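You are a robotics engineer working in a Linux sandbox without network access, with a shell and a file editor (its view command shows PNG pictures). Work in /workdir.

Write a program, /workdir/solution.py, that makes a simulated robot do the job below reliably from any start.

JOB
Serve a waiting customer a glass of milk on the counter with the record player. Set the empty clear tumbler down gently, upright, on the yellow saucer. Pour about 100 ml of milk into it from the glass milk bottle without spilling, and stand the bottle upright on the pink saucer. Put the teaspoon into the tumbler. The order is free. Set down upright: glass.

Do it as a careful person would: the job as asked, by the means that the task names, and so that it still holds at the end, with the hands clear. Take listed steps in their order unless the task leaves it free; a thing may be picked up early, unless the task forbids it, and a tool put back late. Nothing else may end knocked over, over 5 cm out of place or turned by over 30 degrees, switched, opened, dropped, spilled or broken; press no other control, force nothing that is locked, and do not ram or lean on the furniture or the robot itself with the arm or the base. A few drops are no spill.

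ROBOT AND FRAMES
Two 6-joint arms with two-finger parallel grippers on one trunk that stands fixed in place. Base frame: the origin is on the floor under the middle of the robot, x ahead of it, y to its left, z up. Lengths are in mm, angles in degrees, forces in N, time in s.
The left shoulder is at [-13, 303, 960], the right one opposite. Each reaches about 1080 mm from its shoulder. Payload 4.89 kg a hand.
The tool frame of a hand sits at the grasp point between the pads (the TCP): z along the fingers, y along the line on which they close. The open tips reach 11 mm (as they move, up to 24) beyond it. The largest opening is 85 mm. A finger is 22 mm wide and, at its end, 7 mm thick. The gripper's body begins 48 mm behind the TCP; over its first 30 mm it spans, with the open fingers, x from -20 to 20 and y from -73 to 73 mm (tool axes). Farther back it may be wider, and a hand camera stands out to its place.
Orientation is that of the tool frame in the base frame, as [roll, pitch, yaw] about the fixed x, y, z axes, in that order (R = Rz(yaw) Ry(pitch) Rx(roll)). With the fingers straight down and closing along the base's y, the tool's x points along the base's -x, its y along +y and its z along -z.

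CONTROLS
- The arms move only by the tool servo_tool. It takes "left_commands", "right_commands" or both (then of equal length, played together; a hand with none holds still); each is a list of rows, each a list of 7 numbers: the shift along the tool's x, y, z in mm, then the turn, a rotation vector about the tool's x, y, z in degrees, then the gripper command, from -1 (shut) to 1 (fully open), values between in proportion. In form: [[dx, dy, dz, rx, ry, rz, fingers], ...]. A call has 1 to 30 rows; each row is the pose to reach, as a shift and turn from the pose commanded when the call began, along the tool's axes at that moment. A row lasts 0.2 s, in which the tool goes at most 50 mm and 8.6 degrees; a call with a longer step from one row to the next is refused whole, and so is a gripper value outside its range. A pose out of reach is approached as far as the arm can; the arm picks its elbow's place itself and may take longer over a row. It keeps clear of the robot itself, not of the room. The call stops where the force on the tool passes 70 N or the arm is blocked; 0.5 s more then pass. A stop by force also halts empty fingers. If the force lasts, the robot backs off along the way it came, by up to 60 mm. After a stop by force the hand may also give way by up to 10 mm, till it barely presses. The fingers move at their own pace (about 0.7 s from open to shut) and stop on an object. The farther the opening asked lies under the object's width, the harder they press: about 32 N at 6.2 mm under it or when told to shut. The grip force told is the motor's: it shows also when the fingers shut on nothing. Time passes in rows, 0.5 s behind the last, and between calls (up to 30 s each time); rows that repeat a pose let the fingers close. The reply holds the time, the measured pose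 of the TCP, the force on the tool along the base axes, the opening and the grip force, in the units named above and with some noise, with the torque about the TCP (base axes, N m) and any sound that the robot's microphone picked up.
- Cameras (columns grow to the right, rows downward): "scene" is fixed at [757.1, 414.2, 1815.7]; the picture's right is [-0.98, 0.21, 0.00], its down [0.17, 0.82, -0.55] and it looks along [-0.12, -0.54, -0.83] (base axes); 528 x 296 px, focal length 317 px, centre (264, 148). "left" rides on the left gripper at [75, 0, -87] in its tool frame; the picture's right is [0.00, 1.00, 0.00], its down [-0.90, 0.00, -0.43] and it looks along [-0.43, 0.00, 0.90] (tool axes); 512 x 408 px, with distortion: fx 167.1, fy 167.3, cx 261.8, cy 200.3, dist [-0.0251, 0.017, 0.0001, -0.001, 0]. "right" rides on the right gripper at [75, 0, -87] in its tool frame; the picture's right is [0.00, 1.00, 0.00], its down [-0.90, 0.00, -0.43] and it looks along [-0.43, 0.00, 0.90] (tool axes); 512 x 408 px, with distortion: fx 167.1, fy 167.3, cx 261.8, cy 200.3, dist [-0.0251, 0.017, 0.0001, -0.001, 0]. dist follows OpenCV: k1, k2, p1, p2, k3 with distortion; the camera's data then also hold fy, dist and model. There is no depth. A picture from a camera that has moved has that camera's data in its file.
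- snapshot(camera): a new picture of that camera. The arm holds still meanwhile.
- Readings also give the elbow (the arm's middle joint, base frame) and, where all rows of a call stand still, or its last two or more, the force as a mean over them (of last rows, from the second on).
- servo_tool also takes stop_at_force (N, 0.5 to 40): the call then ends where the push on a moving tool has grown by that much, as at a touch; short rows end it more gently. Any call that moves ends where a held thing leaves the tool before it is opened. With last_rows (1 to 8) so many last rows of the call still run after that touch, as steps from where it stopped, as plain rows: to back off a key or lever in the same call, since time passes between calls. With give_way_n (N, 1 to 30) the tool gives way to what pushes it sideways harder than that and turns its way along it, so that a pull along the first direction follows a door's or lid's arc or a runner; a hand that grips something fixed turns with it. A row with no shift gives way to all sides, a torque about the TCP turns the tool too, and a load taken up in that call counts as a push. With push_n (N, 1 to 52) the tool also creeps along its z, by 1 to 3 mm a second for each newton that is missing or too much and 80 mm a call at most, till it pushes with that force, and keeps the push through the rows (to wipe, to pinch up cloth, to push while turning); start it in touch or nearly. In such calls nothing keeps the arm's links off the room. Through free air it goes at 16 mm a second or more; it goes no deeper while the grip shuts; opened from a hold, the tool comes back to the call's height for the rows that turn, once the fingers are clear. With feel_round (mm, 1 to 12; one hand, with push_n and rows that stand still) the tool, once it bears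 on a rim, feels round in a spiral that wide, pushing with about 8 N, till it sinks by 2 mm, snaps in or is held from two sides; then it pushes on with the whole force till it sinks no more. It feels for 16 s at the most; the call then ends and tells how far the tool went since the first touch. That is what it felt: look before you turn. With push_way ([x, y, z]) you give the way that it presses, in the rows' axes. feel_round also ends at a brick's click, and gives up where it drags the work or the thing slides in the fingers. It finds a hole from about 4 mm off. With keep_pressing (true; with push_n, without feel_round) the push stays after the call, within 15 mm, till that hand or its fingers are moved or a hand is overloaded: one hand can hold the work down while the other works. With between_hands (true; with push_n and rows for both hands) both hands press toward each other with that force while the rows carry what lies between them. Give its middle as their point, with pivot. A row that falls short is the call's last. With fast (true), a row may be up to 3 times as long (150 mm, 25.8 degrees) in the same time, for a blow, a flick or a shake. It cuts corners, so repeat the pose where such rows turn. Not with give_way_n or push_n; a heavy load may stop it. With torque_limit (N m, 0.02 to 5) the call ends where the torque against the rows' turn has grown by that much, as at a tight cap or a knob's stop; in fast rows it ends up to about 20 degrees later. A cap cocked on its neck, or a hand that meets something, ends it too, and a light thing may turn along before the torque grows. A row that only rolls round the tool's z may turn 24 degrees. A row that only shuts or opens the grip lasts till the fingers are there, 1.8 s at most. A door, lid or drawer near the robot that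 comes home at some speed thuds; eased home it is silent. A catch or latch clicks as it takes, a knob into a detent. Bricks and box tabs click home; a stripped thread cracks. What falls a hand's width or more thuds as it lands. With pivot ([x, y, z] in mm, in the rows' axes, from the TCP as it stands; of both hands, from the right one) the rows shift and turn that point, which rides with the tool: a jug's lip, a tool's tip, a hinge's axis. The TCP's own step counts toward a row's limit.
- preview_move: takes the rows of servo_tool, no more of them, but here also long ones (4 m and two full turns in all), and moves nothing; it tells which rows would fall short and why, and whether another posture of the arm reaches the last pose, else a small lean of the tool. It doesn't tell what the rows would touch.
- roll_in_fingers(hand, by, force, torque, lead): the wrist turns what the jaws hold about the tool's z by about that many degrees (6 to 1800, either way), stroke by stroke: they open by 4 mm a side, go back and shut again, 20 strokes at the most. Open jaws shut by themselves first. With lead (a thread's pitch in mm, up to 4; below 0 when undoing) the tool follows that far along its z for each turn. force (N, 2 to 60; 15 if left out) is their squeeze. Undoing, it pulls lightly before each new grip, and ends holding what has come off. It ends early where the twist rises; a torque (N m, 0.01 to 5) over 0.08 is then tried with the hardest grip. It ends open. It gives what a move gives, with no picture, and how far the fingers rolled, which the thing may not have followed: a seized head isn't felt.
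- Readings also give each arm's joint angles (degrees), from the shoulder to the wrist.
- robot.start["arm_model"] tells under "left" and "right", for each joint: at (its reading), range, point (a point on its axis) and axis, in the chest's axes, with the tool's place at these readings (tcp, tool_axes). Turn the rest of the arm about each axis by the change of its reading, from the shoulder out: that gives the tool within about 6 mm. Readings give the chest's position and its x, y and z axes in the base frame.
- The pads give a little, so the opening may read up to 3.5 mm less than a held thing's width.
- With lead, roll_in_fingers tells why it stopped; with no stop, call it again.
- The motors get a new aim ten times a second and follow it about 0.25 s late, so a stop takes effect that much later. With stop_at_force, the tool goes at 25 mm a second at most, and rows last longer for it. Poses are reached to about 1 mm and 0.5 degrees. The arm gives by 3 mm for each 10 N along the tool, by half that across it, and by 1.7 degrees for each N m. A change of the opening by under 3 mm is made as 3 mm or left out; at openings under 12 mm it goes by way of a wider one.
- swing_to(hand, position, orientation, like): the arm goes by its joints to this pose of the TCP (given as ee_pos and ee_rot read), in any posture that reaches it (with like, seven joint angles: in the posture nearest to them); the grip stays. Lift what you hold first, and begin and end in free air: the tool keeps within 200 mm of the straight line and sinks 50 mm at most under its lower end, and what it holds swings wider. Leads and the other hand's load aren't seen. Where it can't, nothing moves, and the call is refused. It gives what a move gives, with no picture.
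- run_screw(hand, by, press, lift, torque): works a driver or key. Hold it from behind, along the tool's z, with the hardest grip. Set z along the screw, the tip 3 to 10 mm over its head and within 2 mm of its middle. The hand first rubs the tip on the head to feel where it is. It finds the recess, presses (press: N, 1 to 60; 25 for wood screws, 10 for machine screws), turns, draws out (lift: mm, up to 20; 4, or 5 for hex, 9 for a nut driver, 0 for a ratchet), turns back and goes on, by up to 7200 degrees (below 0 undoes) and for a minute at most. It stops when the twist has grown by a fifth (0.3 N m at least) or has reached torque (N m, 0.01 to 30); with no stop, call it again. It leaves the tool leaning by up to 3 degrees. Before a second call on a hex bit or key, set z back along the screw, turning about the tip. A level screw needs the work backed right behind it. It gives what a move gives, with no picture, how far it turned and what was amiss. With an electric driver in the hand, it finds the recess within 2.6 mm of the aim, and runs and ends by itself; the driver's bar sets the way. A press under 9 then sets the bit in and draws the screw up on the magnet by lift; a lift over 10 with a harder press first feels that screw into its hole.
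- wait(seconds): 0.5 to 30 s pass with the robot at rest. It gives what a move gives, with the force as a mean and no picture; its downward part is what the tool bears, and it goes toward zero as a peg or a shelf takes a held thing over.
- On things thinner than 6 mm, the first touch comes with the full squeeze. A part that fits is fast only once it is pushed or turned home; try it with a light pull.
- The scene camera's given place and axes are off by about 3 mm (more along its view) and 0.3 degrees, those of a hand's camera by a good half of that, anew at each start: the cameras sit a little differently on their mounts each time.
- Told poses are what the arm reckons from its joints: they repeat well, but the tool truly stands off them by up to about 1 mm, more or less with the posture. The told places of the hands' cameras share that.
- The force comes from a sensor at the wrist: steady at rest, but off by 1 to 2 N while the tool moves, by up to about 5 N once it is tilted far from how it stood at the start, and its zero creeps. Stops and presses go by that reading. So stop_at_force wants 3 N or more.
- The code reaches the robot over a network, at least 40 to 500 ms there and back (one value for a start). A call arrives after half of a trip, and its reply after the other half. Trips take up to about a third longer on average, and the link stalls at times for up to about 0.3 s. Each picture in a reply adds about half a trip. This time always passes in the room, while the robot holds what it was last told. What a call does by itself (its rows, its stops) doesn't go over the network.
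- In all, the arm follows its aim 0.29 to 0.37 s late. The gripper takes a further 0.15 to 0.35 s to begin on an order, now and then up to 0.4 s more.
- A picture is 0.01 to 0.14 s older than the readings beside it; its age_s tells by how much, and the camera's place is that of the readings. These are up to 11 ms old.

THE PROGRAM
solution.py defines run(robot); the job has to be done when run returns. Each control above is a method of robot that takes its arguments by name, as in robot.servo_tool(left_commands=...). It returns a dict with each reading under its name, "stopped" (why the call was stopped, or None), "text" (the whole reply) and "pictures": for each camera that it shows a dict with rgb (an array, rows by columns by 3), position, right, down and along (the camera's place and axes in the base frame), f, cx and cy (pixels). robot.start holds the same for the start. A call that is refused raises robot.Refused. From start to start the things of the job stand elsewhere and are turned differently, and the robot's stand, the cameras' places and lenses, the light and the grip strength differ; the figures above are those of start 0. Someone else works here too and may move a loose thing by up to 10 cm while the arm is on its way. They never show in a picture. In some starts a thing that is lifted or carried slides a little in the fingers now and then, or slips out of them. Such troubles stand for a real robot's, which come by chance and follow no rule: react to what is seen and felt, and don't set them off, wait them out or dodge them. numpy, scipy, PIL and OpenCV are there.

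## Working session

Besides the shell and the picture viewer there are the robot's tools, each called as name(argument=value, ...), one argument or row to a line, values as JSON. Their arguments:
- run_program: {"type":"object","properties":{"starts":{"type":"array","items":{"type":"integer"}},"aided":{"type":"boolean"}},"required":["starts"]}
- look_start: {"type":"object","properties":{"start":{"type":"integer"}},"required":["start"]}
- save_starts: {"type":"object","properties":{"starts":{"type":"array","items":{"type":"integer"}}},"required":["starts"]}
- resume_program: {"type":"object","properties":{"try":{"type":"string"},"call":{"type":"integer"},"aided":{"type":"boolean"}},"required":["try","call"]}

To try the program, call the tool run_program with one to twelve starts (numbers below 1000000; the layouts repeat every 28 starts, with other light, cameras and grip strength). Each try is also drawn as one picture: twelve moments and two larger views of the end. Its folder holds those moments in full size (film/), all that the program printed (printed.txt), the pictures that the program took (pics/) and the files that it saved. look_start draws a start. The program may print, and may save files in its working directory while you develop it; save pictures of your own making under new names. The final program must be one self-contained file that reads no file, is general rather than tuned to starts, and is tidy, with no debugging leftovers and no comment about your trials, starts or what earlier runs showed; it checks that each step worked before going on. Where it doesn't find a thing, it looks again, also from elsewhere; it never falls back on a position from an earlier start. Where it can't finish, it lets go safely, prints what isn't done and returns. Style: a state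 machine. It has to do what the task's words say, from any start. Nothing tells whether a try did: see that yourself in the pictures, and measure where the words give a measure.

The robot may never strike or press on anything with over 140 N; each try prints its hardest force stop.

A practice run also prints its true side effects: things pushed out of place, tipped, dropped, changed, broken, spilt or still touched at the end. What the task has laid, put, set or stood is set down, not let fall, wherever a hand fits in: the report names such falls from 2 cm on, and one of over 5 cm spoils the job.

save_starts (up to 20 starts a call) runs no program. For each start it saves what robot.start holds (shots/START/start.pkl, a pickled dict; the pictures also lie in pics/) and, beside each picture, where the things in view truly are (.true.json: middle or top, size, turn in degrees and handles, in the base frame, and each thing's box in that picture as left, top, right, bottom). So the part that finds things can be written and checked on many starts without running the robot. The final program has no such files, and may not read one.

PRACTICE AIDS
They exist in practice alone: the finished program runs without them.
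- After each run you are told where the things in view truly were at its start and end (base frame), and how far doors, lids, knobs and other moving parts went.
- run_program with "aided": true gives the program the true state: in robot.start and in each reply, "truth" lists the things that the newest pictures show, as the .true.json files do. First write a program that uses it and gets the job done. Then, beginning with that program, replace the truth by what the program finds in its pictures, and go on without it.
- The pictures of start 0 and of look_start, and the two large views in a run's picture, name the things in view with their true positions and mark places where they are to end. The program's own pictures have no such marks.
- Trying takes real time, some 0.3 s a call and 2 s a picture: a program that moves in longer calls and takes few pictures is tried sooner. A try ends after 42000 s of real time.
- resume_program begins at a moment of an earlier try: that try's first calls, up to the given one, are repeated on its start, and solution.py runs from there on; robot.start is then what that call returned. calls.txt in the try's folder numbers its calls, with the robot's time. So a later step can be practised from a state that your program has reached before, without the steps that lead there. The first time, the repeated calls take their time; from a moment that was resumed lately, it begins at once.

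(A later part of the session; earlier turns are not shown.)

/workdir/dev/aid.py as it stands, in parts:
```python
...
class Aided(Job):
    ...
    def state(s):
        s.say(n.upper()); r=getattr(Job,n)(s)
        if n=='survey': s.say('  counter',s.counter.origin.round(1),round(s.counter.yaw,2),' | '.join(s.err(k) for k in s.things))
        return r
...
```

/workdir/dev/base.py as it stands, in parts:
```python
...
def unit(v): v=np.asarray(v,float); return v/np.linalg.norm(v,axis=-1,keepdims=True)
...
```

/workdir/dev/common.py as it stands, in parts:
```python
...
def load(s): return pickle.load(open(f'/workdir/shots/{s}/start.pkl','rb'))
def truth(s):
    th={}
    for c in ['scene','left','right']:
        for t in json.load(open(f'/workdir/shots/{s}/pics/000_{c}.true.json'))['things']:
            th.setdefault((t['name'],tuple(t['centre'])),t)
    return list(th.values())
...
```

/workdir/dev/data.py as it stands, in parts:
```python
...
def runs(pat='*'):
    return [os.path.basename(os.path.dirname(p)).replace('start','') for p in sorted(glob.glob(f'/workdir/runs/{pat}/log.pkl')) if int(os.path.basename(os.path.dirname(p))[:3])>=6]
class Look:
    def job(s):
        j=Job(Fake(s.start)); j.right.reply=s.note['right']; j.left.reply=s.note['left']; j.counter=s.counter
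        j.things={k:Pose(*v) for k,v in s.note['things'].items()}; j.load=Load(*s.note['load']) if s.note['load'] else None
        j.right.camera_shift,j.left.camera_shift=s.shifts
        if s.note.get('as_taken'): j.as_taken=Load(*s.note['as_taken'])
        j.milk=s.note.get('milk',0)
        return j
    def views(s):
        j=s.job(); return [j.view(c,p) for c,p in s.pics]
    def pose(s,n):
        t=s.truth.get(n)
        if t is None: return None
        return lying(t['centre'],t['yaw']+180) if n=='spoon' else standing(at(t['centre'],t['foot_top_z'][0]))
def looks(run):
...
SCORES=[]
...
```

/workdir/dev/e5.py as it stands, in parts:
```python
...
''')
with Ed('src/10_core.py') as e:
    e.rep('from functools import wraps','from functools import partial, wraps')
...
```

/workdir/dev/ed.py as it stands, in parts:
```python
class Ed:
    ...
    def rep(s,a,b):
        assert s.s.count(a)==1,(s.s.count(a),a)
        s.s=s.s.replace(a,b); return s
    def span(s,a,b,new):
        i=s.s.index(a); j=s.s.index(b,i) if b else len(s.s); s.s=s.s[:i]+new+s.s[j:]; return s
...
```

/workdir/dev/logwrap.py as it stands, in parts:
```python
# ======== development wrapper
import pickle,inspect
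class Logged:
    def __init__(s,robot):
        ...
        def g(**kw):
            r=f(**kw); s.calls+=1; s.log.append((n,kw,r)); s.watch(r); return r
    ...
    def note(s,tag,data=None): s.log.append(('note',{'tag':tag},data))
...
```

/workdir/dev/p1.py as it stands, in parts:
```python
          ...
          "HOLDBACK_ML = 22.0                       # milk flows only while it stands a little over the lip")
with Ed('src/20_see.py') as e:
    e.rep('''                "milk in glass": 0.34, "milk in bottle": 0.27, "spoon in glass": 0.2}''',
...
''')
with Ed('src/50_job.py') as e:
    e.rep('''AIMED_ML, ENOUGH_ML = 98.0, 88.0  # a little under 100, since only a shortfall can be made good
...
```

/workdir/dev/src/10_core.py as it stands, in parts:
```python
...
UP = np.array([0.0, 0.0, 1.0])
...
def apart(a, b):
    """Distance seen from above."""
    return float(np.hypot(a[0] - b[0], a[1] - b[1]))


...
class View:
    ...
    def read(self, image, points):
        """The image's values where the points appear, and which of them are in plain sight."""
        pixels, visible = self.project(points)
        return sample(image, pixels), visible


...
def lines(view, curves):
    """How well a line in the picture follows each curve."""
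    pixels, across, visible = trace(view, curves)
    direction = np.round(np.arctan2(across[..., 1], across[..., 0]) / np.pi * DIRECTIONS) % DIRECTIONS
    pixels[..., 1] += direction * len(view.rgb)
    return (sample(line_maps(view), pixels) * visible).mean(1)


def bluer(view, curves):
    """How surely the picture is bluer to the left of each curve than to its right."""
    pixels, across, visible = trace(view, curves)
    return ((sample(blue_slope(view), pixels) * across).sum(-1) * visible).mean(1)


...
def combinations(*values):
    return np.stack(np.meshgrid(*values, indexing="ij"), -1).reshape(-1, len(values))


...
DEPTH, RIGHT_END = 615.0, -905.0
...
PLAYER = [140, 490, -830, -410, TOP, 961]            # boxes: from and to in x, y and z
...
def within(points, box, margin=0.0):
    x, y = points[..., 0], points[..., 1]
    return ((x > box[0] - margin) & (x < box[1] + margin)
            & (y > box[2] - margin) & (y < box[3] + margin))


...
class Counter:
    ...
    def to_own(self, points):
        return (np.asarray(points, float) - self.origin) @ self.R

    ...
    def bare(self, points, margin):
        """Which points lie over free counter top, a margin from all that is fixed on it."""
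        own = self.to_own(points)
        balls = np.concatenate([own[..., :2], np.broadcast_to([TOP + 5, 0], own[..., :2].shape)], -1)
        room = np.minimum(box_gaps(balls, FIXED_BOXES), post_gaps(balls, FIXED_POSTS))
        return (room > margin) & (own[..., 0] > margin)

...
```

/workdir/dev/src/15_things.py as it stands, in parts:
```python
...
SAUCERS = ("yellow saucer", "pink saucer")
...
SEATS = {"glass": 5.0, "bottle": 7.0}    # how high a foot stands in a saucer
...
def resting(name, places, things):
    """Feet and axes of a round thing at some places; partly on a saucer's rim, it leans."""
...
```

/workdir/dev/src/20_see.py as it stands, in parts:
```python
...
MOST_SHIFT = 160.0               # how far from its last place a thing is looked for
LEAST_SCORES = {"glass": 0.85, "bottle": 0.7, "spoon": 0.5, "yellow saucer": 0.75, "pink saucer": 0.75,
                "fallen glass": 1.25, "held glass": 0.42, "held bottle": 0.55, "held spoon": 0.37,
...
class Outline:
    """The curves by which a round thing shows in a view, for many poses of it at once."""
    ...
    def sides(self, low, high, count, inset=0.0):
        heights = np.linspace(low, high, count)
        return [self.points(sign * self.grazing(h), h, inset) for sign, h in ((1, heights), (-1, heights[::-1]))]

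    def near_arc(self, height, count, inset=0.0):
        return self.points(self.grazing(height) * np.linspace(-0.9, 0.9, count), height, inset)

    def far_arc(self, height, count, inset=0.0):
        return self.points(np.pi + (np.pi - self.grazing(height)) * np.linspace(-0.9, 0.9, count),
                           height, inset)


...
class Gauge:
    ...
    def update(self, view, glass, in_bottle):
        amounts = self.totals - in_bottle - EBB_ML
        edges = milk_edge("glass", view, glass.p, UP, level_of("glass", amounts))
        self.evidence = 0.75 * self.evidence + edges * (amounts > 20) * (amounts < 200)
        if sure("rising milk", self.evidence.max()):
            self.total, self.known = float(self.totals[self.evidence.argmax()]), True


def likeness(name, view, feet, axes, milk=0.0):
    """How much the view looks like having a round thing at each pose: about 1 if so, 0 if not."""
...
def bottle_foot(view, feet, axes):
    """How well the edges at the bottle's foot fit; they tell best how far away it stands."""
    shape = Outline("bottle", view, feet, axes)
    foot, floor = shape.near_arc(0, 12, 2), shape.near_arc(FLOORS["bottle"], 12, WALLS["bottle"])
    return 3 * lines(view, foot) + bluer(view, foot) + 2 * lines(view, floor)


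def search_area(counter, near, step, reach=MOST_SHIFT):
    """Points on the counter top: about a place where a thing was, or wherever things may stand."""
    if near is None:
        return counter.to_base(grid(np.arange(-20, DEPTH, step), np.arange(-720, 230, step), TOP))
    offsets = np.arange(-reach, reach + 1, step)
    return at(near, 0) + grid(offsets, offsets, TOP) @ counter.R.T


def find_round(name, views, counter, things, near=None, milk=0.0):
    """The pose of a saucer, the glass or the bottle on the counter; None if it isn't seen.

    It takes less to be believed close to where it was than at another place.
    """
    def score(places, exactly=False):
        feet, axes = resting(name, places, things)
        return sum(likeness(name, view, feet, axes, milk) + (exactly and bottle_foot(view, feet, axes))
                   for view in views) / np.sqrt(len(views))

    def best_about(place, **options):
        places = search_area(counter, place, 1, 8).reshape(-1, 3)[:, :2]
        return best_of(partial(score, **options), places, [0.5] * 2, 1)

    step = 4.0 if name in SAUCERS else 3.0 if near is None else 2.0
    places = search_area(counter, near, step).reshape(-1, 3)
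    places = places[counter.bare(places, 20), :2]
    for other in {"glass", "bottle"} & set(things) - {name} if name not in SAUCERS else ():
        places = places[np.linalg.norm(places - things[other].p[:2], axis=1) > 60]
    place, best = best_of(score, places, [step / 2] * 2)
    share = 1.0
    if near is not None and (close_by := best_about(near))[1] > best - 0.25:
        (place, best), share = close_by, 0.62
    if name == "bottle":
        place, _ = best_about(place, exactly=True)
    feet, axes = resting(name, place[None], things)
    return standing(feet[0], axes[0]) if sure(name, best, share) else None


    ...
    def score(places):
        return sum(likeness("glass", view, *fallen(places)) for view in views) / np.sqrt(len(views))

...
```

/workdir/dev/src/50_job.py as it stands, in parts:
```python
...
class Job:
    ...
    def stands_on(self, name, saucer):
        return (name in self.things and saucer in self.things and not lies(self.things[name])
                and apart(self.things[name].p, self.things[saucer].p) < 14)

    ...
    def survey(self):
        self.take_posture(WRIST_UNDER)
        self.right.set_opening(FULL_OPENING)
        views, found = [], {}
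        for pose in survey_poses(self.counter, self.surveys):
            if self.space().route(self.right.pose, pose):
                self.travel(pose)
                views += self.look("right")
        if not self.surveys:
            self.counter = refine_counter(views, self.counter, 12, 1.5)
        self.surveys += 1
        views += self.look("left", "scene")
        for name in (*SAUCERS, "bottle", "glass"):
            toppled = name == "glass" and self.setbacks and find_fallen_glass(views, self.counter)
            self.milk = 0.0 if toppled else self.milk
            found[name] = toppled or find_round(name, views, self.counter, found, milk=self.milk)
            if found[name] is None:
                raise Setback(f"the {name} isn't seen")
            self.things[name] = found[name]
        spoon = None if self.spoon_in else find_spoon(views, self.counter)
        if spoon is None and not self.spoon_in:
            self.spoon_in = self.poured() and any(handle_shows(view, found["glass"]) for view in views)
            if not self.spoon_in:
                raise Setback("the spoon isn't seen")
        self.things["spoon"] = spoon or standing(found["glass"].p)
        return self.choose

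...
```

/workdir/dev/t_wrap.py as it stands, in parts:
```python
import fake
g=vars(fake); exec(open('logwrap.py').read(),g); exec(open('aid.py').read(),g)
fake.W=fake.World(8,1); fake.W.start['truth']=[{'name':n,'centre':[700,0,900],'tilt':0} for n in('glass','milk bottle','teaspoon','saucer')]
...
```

```bash
cd /workdir/dev; export OMP_NUM_THREADS=1 OPENBLAS_NUM_THREADS=1; cat > t_b4.py <<'E'
# dump term maps for bottle on the saucer
from data import *
out=[]
offs=combinations(np.arange(-20,20.1,1),np.arange(-8,8.1,1))
for r in runs():
    for l in looks(r):
        j=l.job(); th=j.things; T=l.pose('bottle')
        if T is None or 'bottle' not in th: continue
        if not ((l.state[0]=='line_up' and 'take_bottle' in l.state) or (l.state[0]=='put_on' and 'place_bottle' in l.state)): continue
        on=apart(T.p,th['pink saucer'].p)<30
        V=l.views(); fw=unit(j.right.pose.R[:,2]*[1,1,0]); P=(T.p+offs[:,:1]*fw+offs[:,1:]*np.cross(UP,fw))[:,:2]
        if on: th['pink saucer']=find_round('pink saucer',V,l.counter,th,th['pink saucer'].p) or th['pink saucer']
        feet,axes=resting('bottle',P,th); D=[]
        for v in V:
            sh=Outline('bottle',v,feet,axes)
            C=dict(low=sh.sides(5,50,8,.5),up=sh.sides(55,114,8,.5),sho=sh.sides(124,158,6,.5),neck=sh.sides(161,174,6,.5),lip=[sh.far_arc(176,8,.5)],nlip=[sh.near_arc(176,8,.5)],foot=[sh.near_arc(0,12,2)],floor=[sh.near_arc(5,12,2.5)])
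            d={k+'_l':sum(lines(v,c) for c in cs) for k,cs in C.items()}; d.update({k+'_b':sum(bluer(v,c) for c in cs) for k,cs in C.items()})
            d['like']=likeness('bottle',v,feet,axes); d['bfoot']=bottle_foot(v,feet,axes); D.append(d)
        out.append(dict(r=r,i=l.i,on=on,post=j.right.posture,D=D,ds=np.linalg.norm(P-th['pink saucer'].p[:2],axis=1),true_off=apart(T.p,l.pose('pink saucer').p)))
pickle.dump((offs,out),open('b4.pkl','wb')); print(len(out))
E
time python t_b4.py; cat > t_b5.py <<'E'
import pickle,numpy as np
offs,out=pickle.load(open('b4.pkl','rb'))
def ev(name,f,sel):
    S=[o for o in out if sel(o)]; sc=[f(o) for o in S]; E=np.array([offs[s.argmax()] for s in sc])
    far=np.abs(offs[:,0])>6; mg=np.array([s[~far].max()-s[far].max() for s in sc])
    print('%-34s n%d depth mean %.1f sd %.1f max %.0f | side sd %.1f max %.0f | margin min %.2f p10 %.2f'%(name,len(S),E[:,0].mean(),E[:,0].std(),abs(E[:,0]).max(),E[:,1].std(),abs(E[:,1]).max(),mg.min(),np.percentile(mg,10)))
for tag,sel in (('on body',lambda o:o['on'] and o['post']<0),('on neck',lambda o:o['on'] and o['post']>0),('off body',lambda o:not o['on'] and o['post']<0),('off neck',lambda o:not o['on'] and o['post']>0)):
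    print(tag)
    for n in ((1,3) if 'on' in tag else (1,)):
        T=lambda o,k:sum(d[k] for d in o['D'][:n])/np.sqrt(len(o['D'][:n]))
        ev('%d like'%n,lambda o:T(o,'like'),sel)
        ev('%d like+bfoot'%n,lambda o:T(o,'like')+T(o,'bfoot'),sel)
        if 'on' in tag:
            ev('%d like+seat'%n,lambda o:T(o,'like')+.25*np.exp(-(o['ds']/5)**2),sel)
            ev('%d like+bfoot+seat'%n,lambda o:T(o,'like')+T(o,'bfoot')+.25*np.exp(-(o['ds']/5)**2),sel)
print(np.round(sorted(o['true_off'] for o in out if o['on']),1))
E
python t_b5.py
```

```text
Traceback (most recent call last):
  File "/workdir/dev/t_b4.py", line 19, in <module>
    out.append(dict(r=r,i=l.i,on=on,post=j.right.posture,D=D,ds=np.linalg.norm(P-th['pink saucer'].p[:2],axis=1),true_off=apart(T.p,l.pose('pink saucer').p)))
                                                                                                                                    ^^^^^^^^^^^^^^^^^^^^^^^
AttributeError: 'NoneType' object has no attribute 'p'

real	0m15.597s
user	0m14.918s
sys	0m0.582s
Traceback (most recent call last):
  File "/workdir/dev/t_b5.py", line 2, in <module>
    offs,out=pickle.load(open('b4.pkl','rb'))
                         ~~~~^^^^^^^^^^^^^^^
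FileNotFoundError: [Errno 2] No such file or directory: 'b4.pkl'
```

```bash
cd /workdir/dev; export OMP_NUM_THREADS=1 OPENBLAS_NUM_THREADS=1; sed -i "s/true_off=apart(T.p,l.pose('pink saucer').p)/true_off=apart(T.p,(l.pose('pink saucer') or th['pink saucer']).p)/" t_b4.py; python t_b4.py; python t_b5.py
```

```text
77
on body
1 like                             n25 depth mean 5.6 sd 7.9 max 20 | side sd 2.5 max 6 | margin min -0.04 p10 -0.03
1 like+bfoot                       n25 depth mean 5.4 sd 8.1 max 20 | side sd 2.3 max 8 | margin min -0.26 p10 -0.17
1 like+seat                        n25 depth mean 0.1 sd 1.7 max 5 | side sd 0.9 max 3 | margin min 0.07 p10 0.14
1 like+bfoot+seat                  n25 depth mean 2.3 sd 6.0 max 20 | side sd 1.7 max 8 | margin min -0.14 p10 -0.02
3 like                             n25 depth mean 0.5 sd 2.5 max 9 | side sd 2.3 max 8 | margin min -0.06 p10 0.05
3 like+bfoot                       n25 depth mean -0.9 sd 3.4 max 11 | side sd 2.7 max 8 | margin min -0.17 p10 0.06
3 like+seat                        n25 depth mean -0.2 sd 1.5 max 4 | side sd 0.9 max 3 | margin min 0.09 p10 0.23
3 like+bfoot+seat                  n25 depth mean -0.4 sd 2.6 max 9 | side sd 2.3 max 8 | margin min -0.02 p10 0.10
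on neck
1 like                             n1 depth mean 1.0 sd 0.0 max 1 | side sd 0.0 max 1 | margin min 0.07 p10 0.07
1 like+bfoot                       n1 depth mean 1.0 sd 0.0 max 1 | side sd 0.0 max 1 | margin min 0.35 p10 0.35
1 like+seat                        n1 depth mean 1.0 sd 0.0 max 1 | side sd 0.0 max 1 | margin min 0.27 p10 0.27
1 like+bfoot+seat                  n1 depth mean 1.0 sd 0.0 max 1 | side sd 0.0 max 1 | margin min 0.55 p10 0.55
3 like                             n1 depth mean 1.0 sd 0.0 max 1 | side sd 0.0 max 1 | margin min 0.12 p10 0.12
3 like+bfoot                       n1 depth mean 1.0 sd 0.0 max 1 | side sd 0.0 max 1 | margin min 0.50 p10 0.50
3 like+seat                        n1 depth mean -2.0 sd 0.0 max 2 | side sd 0.0 max 2 | margin min 0.32 p10 0.32
3 like+bfoot+seat                  n1 depth mean 1.0 sd 0.0 max 1 | side sd 0.0 max 1 | margin min 0.69 p10 0.69
off body
1 like                             n47 depth mean -0.3 sd 1.3 max 4 | side sd 0.8 max 2 | margin min 0.04 p10 0.16
1 like+bfoot                       n47 depth mean -0.3 sd 1.1 max 2 | side sd 0.8 max 2 | margin min 0.42 p10 0.65
off neck
1 like                             n4 depth mean -3.0 sd 2.1 max 6 | side sd 0.8 max 1 | margin min 0.02 p10 0.03
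1 like+bfoot                       n4 depth mean -0.5 sd 1.5 max 2 | side sd 0.7 max 1 | margin min 0.28 p10 0.33
[0.  0.  0.  0.  0.  0.  0.  0.  0.  0.  0.  0.  0.  1.  1.  1.  1.  1.
 1.  1.  1.  1.  1.4 1.4 2.  5.4]
```

```bash
cd /workdir/dev; export OMP_NUM_THREADS=1 OPENBLAS_NUM_THREADS=1; cat > t_b6.py <<'E'
import pickle,numpy as np
from scipy.optimize import minimize
from scipy.special import logsumexp
offs,out=pickle.load(open('b4.pkl','rb'))
K=[k for k in out[0]['D'][0] if k not in('like','bfoot')]
good=(abs(offs[:,0])<=2)&(abs(offs[:,1])<=2)
def ev(name,sc):
    E=np.array([offs[s.argmax()] for s in sc]); far=np.abs(offs[:,0])>6; mg=np.array([s[~far].max()-s[far].max() for s in sc])
    print('%-22s n%d depth mean %.1f sd %.1f max %.0f | side sd %.1f max %.0f | margin min %.2f p10 %.2f | top min %.2f med %.2f'%(name,len(sc),E[:,0].mean(),E[:,0].std(),abs(E[:,0]).max(),E[:,1].std(),abs(E[:,1]).max(),mg.min(),np.percentile(mg,10),sc.max(1).min(),np.median(sc.max(1))))
X=lambda sel:np.array([np.stack([o['D'][0][k] for k in K],-1) for o in out if sel(o)])
On,Off=X(lambda o:o['on']),X(lambda o:not o['on'])
for tag,A in (('on',On),('off',Off),('all',np.r_[On,On,Off])):
    f=lambda w:np.mean(logsumexp(A@w*8,1)-logsumexp((A@w*8)[:,good],1))+.03*(w**2).sum()
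    w=minimize(f,np.zeros(len(K))).x; print(tag,dict(zip(K,w.round(1).tolist()))); ev(' on',On@w); ev(' off',Off@w)
W=lambda **k:np.array([k.get(x,0) for x in K])
for n,w in dict(a=W(up_l=1.5,sho_l=1.5,neck_l=1,foot_l=1.5,floor_l=1,up_b=.4,sho_b=.3)).items():
    ev(n+' on',On@w); ev(n+' off',Off@w)
E
python t_b6.py
```

```text
on {'low_l': 1.5, 'up_l': 0.5, 'sho_l': 0.8, 'neck_l': -0.2, 'lip_l': 0.2, 'nlip_l': 0.3, 'foot_l': 0.6, 'floor_l': 0.5, 'low_b': -0.9, 'up_b': 1.1, 'sho_b': 0.2, 'neck_b': 0.5, 'lip_b': 0.4, 'nlip_b': 0.1, 'foot_b': 0.4, 'floor_b': -0.3}
 on                    n26 depth mean -0.4 sd 1.8 max 4 | side sd 1.0 max 3 | margin min 0.21 p10 0.29 | top min 2.10 med 2.65
 off                   n51 depth mean 5.7 sd 4.7 max 16 | side sd 1.0 max 3 | margin min -0.46 p10 -0.28 | top min 1.87 med 2.45
off {'low_l': 0.3, 'up_l': 0.3, 'sho_l': 0.3, 'neck_l': 0.2, 'lip_l': -0.0, 'nlip_l': -0.0, 'foot_l': 0.2, 'floor_l': 0.3, 'low_b': -0.0, 'up_b': 0.4, 'sho_b': 0.3, 'neck_b': 0.5, 'lip_b': -0.0, 'nlip_b': -0.1, 'foot_b': 1.7, 'floor_b': -0.2}
 on                    n26 depth mean 1.0 sd 8.9 max 20 | side sd 2.5 max 8 | margin min -0.75 p10 -0.25 | top min 0.91 med 1.30
 off                   n51 depth mean 0.2 sd 0.8 max 2 | side sd 0.8 max 2 | margin min 0.30 p10 0.63 | top min 1.40 med 2.34
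all {'low_l': 1.3, 'up_l': 0.7, 'sho_l': 0.9, 'neck_l': -0.0, 'lip_l': 0.1, 'nlip_l': 0.2, 'foot_l': 0.7, 'floor_l': 0.7, 'low_b': -0.5, 'up_b': 0.8, 'sho_b': 0.2, 'neck_b': 0.5, 'lip_b': 0.5, 'nlip_b': 0.2, 'foot_b': 1.1, 'floor_b': 0.0}
 on                    n26 depth mean 0.0 sd 2.0 max 4 | side sd 1.0 max 3 | margin min 0.17 p10 0.27 | top min 1.70 med 2.21
 off                   n51 depth mean 0.2 sd 1.0 max 2 | side sd 0.9 max 2 | margin min 0.03 p10 0.41 | top min 1.68 med 2.64
a on                   n26 depth mean 4.5 sd 6.9 max 20 | side sd 1.9 max 4 | margin min -0.23 p10 -0.11 | top min 1.16 med 1.39
a off                  n51 depth mean -0.4 sd 3.0 max 13 | side sd 0.9 max 2 | margin min -0.17 p10 0.04 | top min 1.37 med 1.82
```

```bash
cd /workdir/dev; export OMP_NUM_THREADS=1 OPENBLAS_NUM_THREADS=1; cat > t_b7.py <<'E'
exec(open('t_b5.py').read().split("for tag,sel")[0])
sel=lambda o:o['on']
for n in (1,3):
    T=lambda o,k:sum(d[k] for d in o['D'][:n])/np.sqrt(len(o['D'][:n]))
    for a,b,c in ((1,1,0),(1,.7,0),(1,1,.7),(1.2,1,.7)):
        for s in (0,.25):
            ev('%d like+%s l-%s b+%s up seat %s'%(n,a,b,c,s),lambda o:T(o,'like')+a*T(o,'low_l')-b*T(o,'low_b')+c*T(o,'up_b')+s*np.exp(-(o['ds']/5)**2),sel)
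E
python t_b7.py
```

```text
1 like+1 l-1 b+0 up seat 0         n26 depth mean -0.5 sd 2.0 max 5 | side sd 1.0 max 3 | margin min 0.03 p10 0.10
1 like+1 l-1 b+0 up seat 0.25      n26 depth mean -0.8 sd 1.5 max 4 | side sd 1.0 max 3 | margin min 0.13 p10 0.20
1 like+1 l-0.7 b+0 up seat 0       n26 depth mean -0.2 sd 2.1 max 5 | side sd 1.0 max 3 | margin min 0.04 p10 0.12
1 like+1 l-0.7 b+0 up seat 0.25    n26 depth mean -0.6 sd 1.4 max 4 | side sd 1.0 max 3 | margin min 0.13 p10 0.26
1 like+1 l-1 b+0.7 up seat 0       n26 depth mean -0.6 sd 1.8 max 4 | side sd 1.0 max 3 | margin min 0.11 p10 0.15
1 like+1 l-1 b+0.7 up seat 0.25    n26 depth mean -0.7 sd 1.6 max 4 | side sd 0.9 max 3 | margin min 0.20 p10 0.31
1 like+1.2 l-1 b+0.7 up seat 0     n26 depth mean -0.6 sd 1.8 max 4 | side sd 1.0 max 3 | margin min 0.12 p10 0.17
1 like+1.2 l-1 b+0.7 up seat 0.25  n26 depth mean -0.7 sd 1.5 max 4 | side sd 0.9 max 3 | margin min 0.20 p10 0.34
3 like+1 l-1 b+0 up seat 0         n26 depth mean -0.7 sd 2.6 max 7 | side sd 1.0 max 2 | margin min -0.00 p10 0.18
3 like+1 l-1 b+0 up seat 0.25      n26 depth mean -0.8 sd 1.7 max 4 | side sd 0.8 max 2 | margin min 0.10 p10 0.34
3 like+1 l-0.7 b+0 up seat 0       n26 depth mean -0.5 sd 2.3 max 5 | side sd 1.0 max 3 | margin min 0.02 p10 0.17
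3 like+1 l-0.7 b+0 up seat 0.25    n26 depth mean -0.6 sd 1.5 max 3 | side sd 0.7 max 2 | margin min 0.14 p10 0.34
3 like+1 l-1 b+0.7 up seat 0       n26 depth mean -0.8 sd 2.5 max 8 | side sd 1.1 max 3 | margin min -0.02 p10 0.18
3 like+1 l-1 b+0.7 up seat 0.25    n26 depth mean -0.9 sd 1.7 max 4 | side sd 0.8 max 2 | margin min 0.09 p10 0.38
3 like+1.2 l-1 b+0.7 up seat 0     n26 depth mean -0.8 sd 2.5 max 8 | side sd 1.1 max 3 | margin min -0.02 p10 0.16
3 like+1.2 l-1 b+0.7 up seat 0.25  n26 depth mean -0.8 sd 1.7 max 4 | side sd 0.8 max 2 | margin min 0.08 p10 0.36
```

```bash
cd /workdir/dev; export OMP_NUM_THREADS=1 OPENBLAS_NUM_THREADS=1; cat > e9.py <<'E'
from ed import Ed
with Ed('src/20_see.py') as e:
    e.rep('''def search_area(''','''def bottle_on_pink(view, feet, axes):
    """How well the bottle's lower sides fit in front of the pink saucer, which is bluer than milk."""
    sides = Outline("bottle", view, feet, axes).sides(5, 50, 8, 0.5)
    return sum(lines(view, side) - 0.7 * bluer(view, side) for side in sides)


def search_area(''')
    e.span('''    def score(places, exactly=False):''','''    def best_about''','''    def score(places, exactly=False):
        feet, axes = resting(name, places, things)

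        def seen(cue):
            return sum(cue(view, feet, axes) for view in views) / np.sqrt(len(views))

        total = seen(partial(likeness, name, milk=milk))
        if name == "bottle":
            off_middle = np.linalg.norm(places - things["pink saucer"].p[:2], axis=1)
            total += (off_middle < ON_SAUCER) * (seen(bottle_on_pink) + 0.25 * np.exp(-(off_middle / 5) ** 2))
        return total + seen(bottle_foot) if exactly else total

''')
    e.rep('''    if name == "bottle":
        place, _ = best_about''','''    if name == "bottle" and apart(place, things["pink saucer"].p) > ON_SAUCER:
        place, _ = best_about''')
    e.rep('''    It takes less to be believed close to where it was than at another place.
''','''    It takes less to be believed close to where it was than at another place, and less for
    the bottle in the middle of its saucer, where it settles, than beside that.
''')
    e.rep('''LEAST_SCORES = {''','''ON_SAUCER = 25.0                 # within this of its middle, a saucer shows all round the bottle's foot
LEAST_SCORES = {''')
E
cat ed.py; python e9.py; sed -n 120,160p src/20_see.py; cat > t_b8.py <<'E'
from data import *
np.set_printoptions(precision=1,suppress=True,linewidth=200)
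rng=np.random.default_rng(0); R={}
for r in runs():
    for l in looks(r):
        j=l.job(); th=j.things; T=l.pose('bottle')
        if T is None or 'bottle' not in th: continue
        if not ((l.state[0]=='line_up' and 'take_bottle' in l.state) or (l.state[0]=='put_on' and 'place_bottle' in l.state)): continue
        on=apart(T.p,th['pink saucer'].p)<30; V=l.views()
        for n in {1,len(V)}:
            f=find_round('bottle',V[:n],l.counter,th,T.p+rng.normal(size=3)*3)
            R.setdefault((on,n),[]).append((99 if f is None else apart(f.p,T.p),SCORES[-1]))
for k,v in R.items(): v=np.array(v); print(k,len(v),'err',np.sort(v[:,0])[-5:],'med %.1f'%np.median(v[:,0]),'scores',np.sort(v[:,1])[:4].round(2).tolist())
E
python t_b8.py
```

```text
class Ed:
    def __init__(s,p): s.p='/workdir/dev/'+p; s.s=open(s.p).read()
    def rep(s,a,b):
        assert s.s.count(a)==1,(s.s.count(a),a)
        s.s=s.s.replace(a,b); return s
    def span(s,a,b,new):
        i=s.s.index(a); j=s.s.index(b,i) if b else len(s.s); s.s=s.s[:i]+new+s.s[j:]; return s
    def __enter__(s): return s
    def __exit__(s,t,*a):
        if t is None: open(s.p,'w').write(s.s)
        return counter.to_base(grid(np.arange(-20, DEPTH, step), np.arange(-720, 230, step), TOP))
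    offsets = np.arange(-reach, reach + 1, step)
    return at(near, 0) + grid(offsets, offsets, TOP) @ counter.R.T


def find_round(name, views, counter, things, near=None, milk=0.0):
    """The pose of a saucer, the glass or the bottle on the counter; None if it isn't seen.

    It takes less to be believed close to where it was than at another place, and less for
    the bottle in the middle of its saucer, where it settles, than beside that.
    """
    def score(places, exactly=False):
        feet, axes = resting(name, places, things)

        def seen(cue):
            return sum(cue(view, feet, axes) for view in views) / np.sqrt(len(views))

        total = seen(partial(likeness, name, milk=milk))
        if name == "bottle":
            off_middle = np.linalg.norm(places - things["pink saucer"].p[:2], axis=1)
            total += (off_middle < ON_SAUCER) * (seen(bottle_on_pink) + 0.25 * np.exp(-(off_middle / 5) ** 2))
        return total + seen(bottle_foot) if exactly else total

    def best_about(place, **options):
        places = search_area(counter, place, 1, 8).reshape(-1, 3)[:, :2]
        return best_of(partial(score, **options), places, [0.5] * 2, 1)

    step = 4.0 if name in SAUCERS else 3.0 if near is None else 2.0
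    places = search_area(counter, near, step).reshape(-1, 3)
    places = places[counter.bare(places, 20), :2]
    for other in {"glass", "bottle"} & set(things) - {name} if name not in SAUCERS else ():
        places = places[np.linalg.norm(places - things[other].p[:2], axis=1) > 60]
    place, best = best_of(score, places, [step / 2] * 2)
    share = 1.0
    if near is not None and (close_by := best_about(near))[1] > best - 0.25:
        (place, best), share = close_by, 0.62
    if name == "bottle" and apart(place, things["pink saucer"].p) > ON_SAUCER:
        place, _ = best_about(place, exactly=True)
    feet, axes = resting(name, place[None], things)
    return standing(feet[0], axes[0]) if sure(name, best, share) else None

(False, 1) 51 err [2.1 2.1 2.4 2.4 2.6] med 1.2 scores [0.79, 0.82, 1.04, 1.06]
(True, 1) 26 err [2.2 2.6 2.8 2.9 6.2] med 1.5 scores [1.15, 1.32, 1.35, 1.35]
(True, 3) 25 err [3.  3.1 3.3 3.8 4.2] med 1.7 scores [1.71, 1.79, 1.82, 1.85]
```

```bash
cd /workdir/dev; export OMP_NUM_THREADS=1 OPENBLAS_NUM_THREADS=1; cat > t_marg.py <<'E'
from data import *
np.set_printoptions(precision=1,suppress=True,linewidth=200)
def surveys(r):
    cur=[]
    for l in looks(r):
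        if l.state[0]=='survey':
            cur.append(l)
            if len(l.pics)==2: yield [v for x in cur for v in x.views()],l; cur=[]
_bo=best_of; EX=[None]
def best_of(score,c,steps,tries=4):
    if EX[0] is not None and len(c)>1000: c=c[np.linalg.norm(c-EX[0][:2],axis=1)>45]
    return _bo(score,c,steps,tries)
k=int(sys.argv[1]); out=[]
for r in runs()[k::2]:
    for V,l in surveys(r):
        tr={n:l.pose(n) for n in (*SAUCERS,'bottle','glass')}
        if any(t is None for t in tr.values()) or l.truth['glass']['tilt']>30: continue
        found={}
        for n in tr:
            LEAST=LEAST_SCORES[n]; LEAST_SCORES[n]=-9
            EX[0]=None; f=find_round(n,V,l.counter,found,milk=l.note.get('milk',0)); s=SCORES[-1]
            EX[0]=tr[n].p; g=find_round(n,V,l.counter,found,milk=l.note.get('milk',0)); s2=SCORES[-1]
            found[n]=f; cov=n in SAUCERS and min(apart(tr[o].p,tr[n].p) for o in SEATS)<20
            out.append((n,cov,r,l.i,apart(f.p,tr[n].p),s,s2,l.counter.to_own(g.p)[:2].round().tolist(),apart(g.p,tr['pink saucer'].p)<26))
pickle.dump(out,open(f'marg{k}.pkl','wb'))
E
cat > t_marg2.py <<'E'
import pickle,numpy as np
o=pickle.load(open('marg0.pkl','rb'))+pickle.load(open('marg1.pkl','rb'))
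for key in sorted({x[:2] for x in o}):
    v=[x for x in o if x[:2]==key]; print(key,len(v),'max err %.1f true min %.2f med %.2f | false max %.2f med %.2f'%(max(x[4] for x in v),min(x[5] for x in v),np.median([x[5] for x in v]),max(x[6] for x in v),np.median([x[6] for x in v])))
    for x in sorted(v,key=lambda x:x[5]-x[6])[:4]: print('    ',x[2],x[3],'%.1f %.2f %.2f'%x[4:7],x[7],'PINK' if x[8] else '')
E
time (python t_marg.py 0 & python t_marg.py 1; wait); python t_marg2.py
```

```text
('bottle', False) 58 max err 5.5 true min 0.97 med 2.22 | false max 2.86 med 2.22
     006_0 16 1.7 2.67 2.67 [217.0, -215.0] 
     007_1 16 4.2 2.33 2.33 [528.0, -317.0] 
     008_14 16 1.4 2.17 2.17 [269.0, -149.0] 
     008_20 16 3.9 1.49 1.49 [440.0, -78.0] 
('glass', False) 58 max err 3.8 true min 1.32 med 2.23 | false max 3.15 med 2.23
     006_0 16 2.0 2.16 2.16 [442.0, -307.0] 
     007_1 16 3.6 2.27 2.27 [410.0, -314.0] 
     008_14 16 1.9 1.59 1.59 [377.0, -181.0] 
     008_20 16 2.4 1.96 1.96 [455.0, -303.0] 
('pink saucer', False) 53 max err 3.4 true min 1.29 med 1.74 | false max 1.80 med 1.74
     006_0 16 2.6 1.64 1.64 [125.0, 50.0] PINK
     007_1 16 1.6 1.76 1.76 [99.0, 73.0] PINK
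     008_14 16 1.8 1.62 1.62 [72.0, 75.0] PINK
     008_20 16 1.8 1.65 1.65 [103.0, 115.0] PINK
('pink saucer', True) 5 max err 3.9 true min 1.24 med 1.33 | false max 1.40 med 1.33
     010_22 117 1.5 1.33 1.33 [95.0, 52.0] PINK
     010_22 151 0.9 1.40 1.40 [96.0, 53.0] PINK
     014_16 196 2.2 1.24 1.24 [77.0, 61.0] PINK
     014_22 193 0.8 1.38 1.38 [95.0, 53.0] PINK
('yellow saucer', False) 50 max err 5.0 true min 1.50 med 1.74 | false max 2.46 med 1.74
     006_0 16 1.8 1.58 1.58 [72.0, -117.0] 
     007_1 16 3.2 2.12 2.12 [197.0, -136.0] 
     008_14 16 1.8 1.59 1.59 [81.0, -120.0] 
     008_20 16 2.3 2.14 2.14 [212.0, -152.0] 
('yellow saucer', True) 8 max err 3.5 true min 1.27 med 1.66 | false max 1.96 med 1.66
     010_22 117 1.5 1.67 1.67 [214.0, -303.0] 
     010_22 151 0.8 1.60 1.60 [215.0, -301.0] 
     014_16 196 2.5 1.27 1.27 [156.0, -169.0] 
     014_22 81 2.5 1.96 1.96 [214.0, -304.0] 
real	5m52.080s
user	10m49.093s
sys	0m4.027s
```

```bash
cd /workdir/dev; export OMP_NUM_THREADS=1 OPENBLAS_NUM_THREADS=1; sed -i 's/^k=int(sys.argv\[1\])/import data; data.best_of=best_of\nk=int(sys.argv[1])/' t_marg.py; time (python t_marg.py 0 & python t_marg.py 1; wait); python t_marg2.py
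```

```text
('bottle', False) 58 max err 5.5 true min 0.97 med 2.22 | false max 2.86 med 2.22
     006_0 16 1.7 2.67 2.67 [217.0, -215.0] 
     007_1 16 4.2 2.33 2.33 [528.0, -317.0] 
     008_14 16 1.4 2.17 2.17 [269.0, -149.0] 
     008_20 16 3.9 1.49 1.49 [440.0, -78.0] 
('glass', False) 58 max err 3.8 true min 1.32 med 2.23 | false max 3.15 med 2.23
     006_0 16 2.0 2.16 2.16 [442.0, -307.0] 
     007_1 16 3.6 2.27 2.27 [410.0, -314.0] 
     008_14 16 1.9 1.59 1.59 [377.0, -181.0] 
     008_20 16 2.4 1.96 1.96 [455.0, -303.0] 
('pink saucer', False) 53 max err 3.4 true min 1.29 med 1.74 | false max 1.80 med 1.74
     006_0 16 2.6 1.64 1.64 [125.0, 50.0] PINK
     007_1 16 1.6 1.76 1.76 [99.0, 73.0] PINK
     008_14 16 1.8 1.62 1.62 [72.0, 75.0] PINK
     008_20 16 1.8 1.65 1.65 [103.0, 115.0] PINK
('pink saucer', True) 5 max err 3.9 true min 1.24 med 1.33 | false max 1.40 med 1.33
     010_22 117 1.5 1.33 1.33 [95.0, 52.0] PINK
     010_22 151 0.9 1.40 1.40 [96.0, 53.0] PINK
     014_16 196 2.2 1.24 1.24 [77.0, 61.0] PINK
     014_22 193 0.8 1.38 1.38 [95.0, 53.0] PINK
('yellow saucer', False) 50 max err 5.0 true min 1.50 med 1.74 | false max 2.46 med 1.74
     006_0 16 1.8 1.58 1.58 [72.0, -117.0] 
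     007_1 16 3.2 2.12 2.12 [197.0, -136.0] 
     008_14 16 1.8 1.59 1.59 [81.0, -120.0] 
     008_20 16 2.3 2.14 2.14 [212.0, -152.0] 
('yellow saucer', True) 8 max err 3.5 true min 1.27 med 1.66 | false max 1.96 med 1.66
     010_22 117 1.5 1.67 1.67 [214.0, -303.0] 
     010_22 151 0.8 1.60 1.60 [215.0, -301.0] 
     014_16 196 2.5 1.27 1.27 [156.0, -169.0] 
     014_22 81 2.5 1.96 1.96 [214.0, -304.0] Traceback (most recent call last):
  File "/workdir/dev/t_marg.py", line 16, in <module>
    for V,l in surveys(r):
               ~~~~~~~^^^
  File "/workdir/dev/t_marg.py", line 5, in surveys
    for l in looks(r):
             ~~~~~^^^
  File "/workdir/dev/data.py", line 30, in looks
    j=Job(Fake(log[0][2])); shifts=[camera_shift(j.view(h.name,log[0][2]['pictures'][h.name]),h.pose) for h in (j.right,j.left)]
                                    ~~~~~~~~~~~~^^^^^^^^^^^^^^^^^^^^^^^^^^^^^^^^^^^^^^^^^^^^^^^^^^^^^
  File "<string>", line 361, in camera_shift
  File "/workdir/dev/t_marg.py", line 11, in best_of
    if EX[0] is not None and len(c)>1000: c=c[np.linalg.norm(c-EX[0][:2],axis=1)>45]
                                                             ~^~~~~~~~~~
ValueError: operands could not be broadcast together with shapes (2197,3) (2,) 
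Traceback (most recent call last):
  File "/workdir/dev/t_marg.py", line 16, in <module>
    for V,l in surveys(r):
               ~~~~~~~^^^
  File "/workdir/dev/t_marg.py", line 5, in surveys
    for l in looks(r):
             ~~~~~^^^
  File "/workdir/dev/data.py", line 30, in looks
    j=Job(Fake(log[0][2])); shifts=[camera_shift(j.view(h.name,log[0][2]['pictures'][h.name]),h.pose) for h in (j.right,j.left)]
                                    ~~~~~~~~~~~~^^^^^^^^^^^^^^^^^^^^^^^^^^^^^^^^^^^^^^^^^^^^^^^^^^^^^
  File "<string>", line 361, in camera_shift
  File "/workdir/dev/t_marg.py", line 11, in best_of
    if EX[0] is not None and len(c)>1000: c=c[np.linalg.norm(c-EX[0][:2],axis=1)>45]
                                                             ~^~~~~~~~~~
ValueError: operands could not be broadcast together with shapes (2197,3) (2,) 

real	0m12.597s
user	0m23.836s
sys	0m0.646s
```

```bash
cd /workdir/dev; export OMP_NUM_THREADS=1 OPENBLAS_NUM_THREADS=1; rm marg?.pkl; sed -i 's/and len(c)>1000:/and len(c)>1000 and c.shape[1]==2:/' t_marg.py; (python t_marg.py 0 & python t_marg.py 1; wait) 2>&1 | tail -5; python t_marg2.py
```

```text
('bottle', False) 58 max err 5.5 true min 0.97 med 2.22 | false max 1.20 med 0.75
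     009_8 16 0.6 0.97 0.61 [210.0, -333.0] 
     008_8 16 0.2 0.99 0.61 [214.0, -332.0] 
     008_20 16 3.9 1.49 0.69 [466.0, -83.0] 
     012_20 16 3.8 1.45 0.56 [464.0, -309.0] 
('glass', False) 58 max err 3.8 true min 1.32 med 2.23 | false max 1.26 med 0.66
     012_13 16 2.4 1.32 0.73 [570.0, -684.0] 
     014_2 74 0.9 1.59 0.64 [418.0, -98.0] 
     012_26 16 0.8 1.59 0.62 [410.0, -224.0] 
     008_14 16 1.9 1.59 0.52 [438.0, -150.0] 
('pink saucer', False) 53 max err 3.4 true min 1.29 med 1.74 | false max 0.93 med 0.75
     012_27 16 0.8 1.29 0.84 [424.0, -180.0] 
     008_3 16 1.2 1.67 0.91 [374.0, -354.0] 
     011_9 16 1.1 1.69 0.93 [432.0, -253.0] 
     009_9 16 0.9 1.70 0.92 [434.0, -254.0] 
('pink saucer', True) 5 max err 3.9 true min 1.24 med 1.33 | false max 0.98 med 0.79
     014_22 193 0.8 1.38 0.98 [497.0, -709.0] 
     014_16 196 2.2 1.24 0.82 [503.0, -713.0] 
     010_22 117 1.5 1.33 0.77 [508.0, -720.0] 
     010_22 151 0.9 1.40 0.79 [506.0, -688.0] 
('yellow saucer', False) 50 max err 5.0 true min 1.50 med 1.74 | false max 1.17 med 1.00
     011_9 16 1.3 1.50 1.05 [531.0, -462.0] 
     009_9 16 1.0 1.50 1.03 [533.0, -454.0] 
     012_26 16 3.3 1.55 1.07 [534.0, -473.0] 
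     011_11 16 2.4 1.63 1.14 [532.0, -461.0] 
('yellow saucer', True) 8 max err 3.5 true min 1.27 med 1.66 | false max 1.11 med 1.02
     014_16 196 2.5 1.27 0.89 [540.0, -474.0] 
     010_22 151 0.8 1.60 1.03 [536.0, -471.0] 
     014_22 193 2.2 1.61 1.01 [538.0, -472.0] 
     014_2 74 1.6 1.72 1.11 [530.0, -408.0] 
```

```bash
cd /workdir/dev; export OMP_NUM_THREADS=1 OPENBLAS_NUM_THREADS=1; cat > e10.py <<'E'
from ed import Ed
with Ed('src/10_core.py') as e:
    e.rep('''        """Which points lie over free counter top, a margin from all that is fixed on it."""''',
          '''        """Which points lie over open counter top, a margin from all that is fixed on it."""''')
    e.rep('''        return (room > margin) & (own[..., 0] > margin)''',
          '''        behind_player = within(own, [PLAYER[1], DEPTH, RIGHT_END, PLAYER[3]], margin)
        return (room > margin) & (own[..., 0] > margin) & ~behind_player''')
with Ed('src/50_job.py') as e:
    e.rep('''            found[name] = toppled or find_round(name, views, self.counter, found, milk=self.milk)
''','''            covered = name in SAUCERS and (self.stands_on("glass", name) or self.stands_on("bottle", name))
            near = self.things[name].p if covered else None
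            found[name] = toppled or find_round(name, views, self.counter, found, near, self.milk)
''')
with Ed('logwrap.py') as e:
    e.rep("import pickle,inspect\n","""import pickle,inspect,builtins
def print(*a,**k):
    with open('trace.txt','a') as f: builtins.print(*a,file=f)
    if inspect.stack()[1].function=='run': builtins.print(*(str(x)[:70] for x in a))
""")
E
python e10.py; python t_wrap.py | tail -3; rm -f trace.txt log.pkl*; python fake.py "[1]" "range(0,14)" > f0.txt 2>&1 &  python fake.py "[1]" "range(14,28)" > f1.txt 2>&1; wait; cat f0.txt f1.txt | cut -c1-200 | awk '{print $3}' | sort | uniq -c; grep -h "UNREACH\|rror" f0.txt f1.txt | cut -c1-250;  cat src/*.py logwrap.py aid.py > ../solution.py
```

```text
Served, with 100 ml of milk.
     28 OK
```

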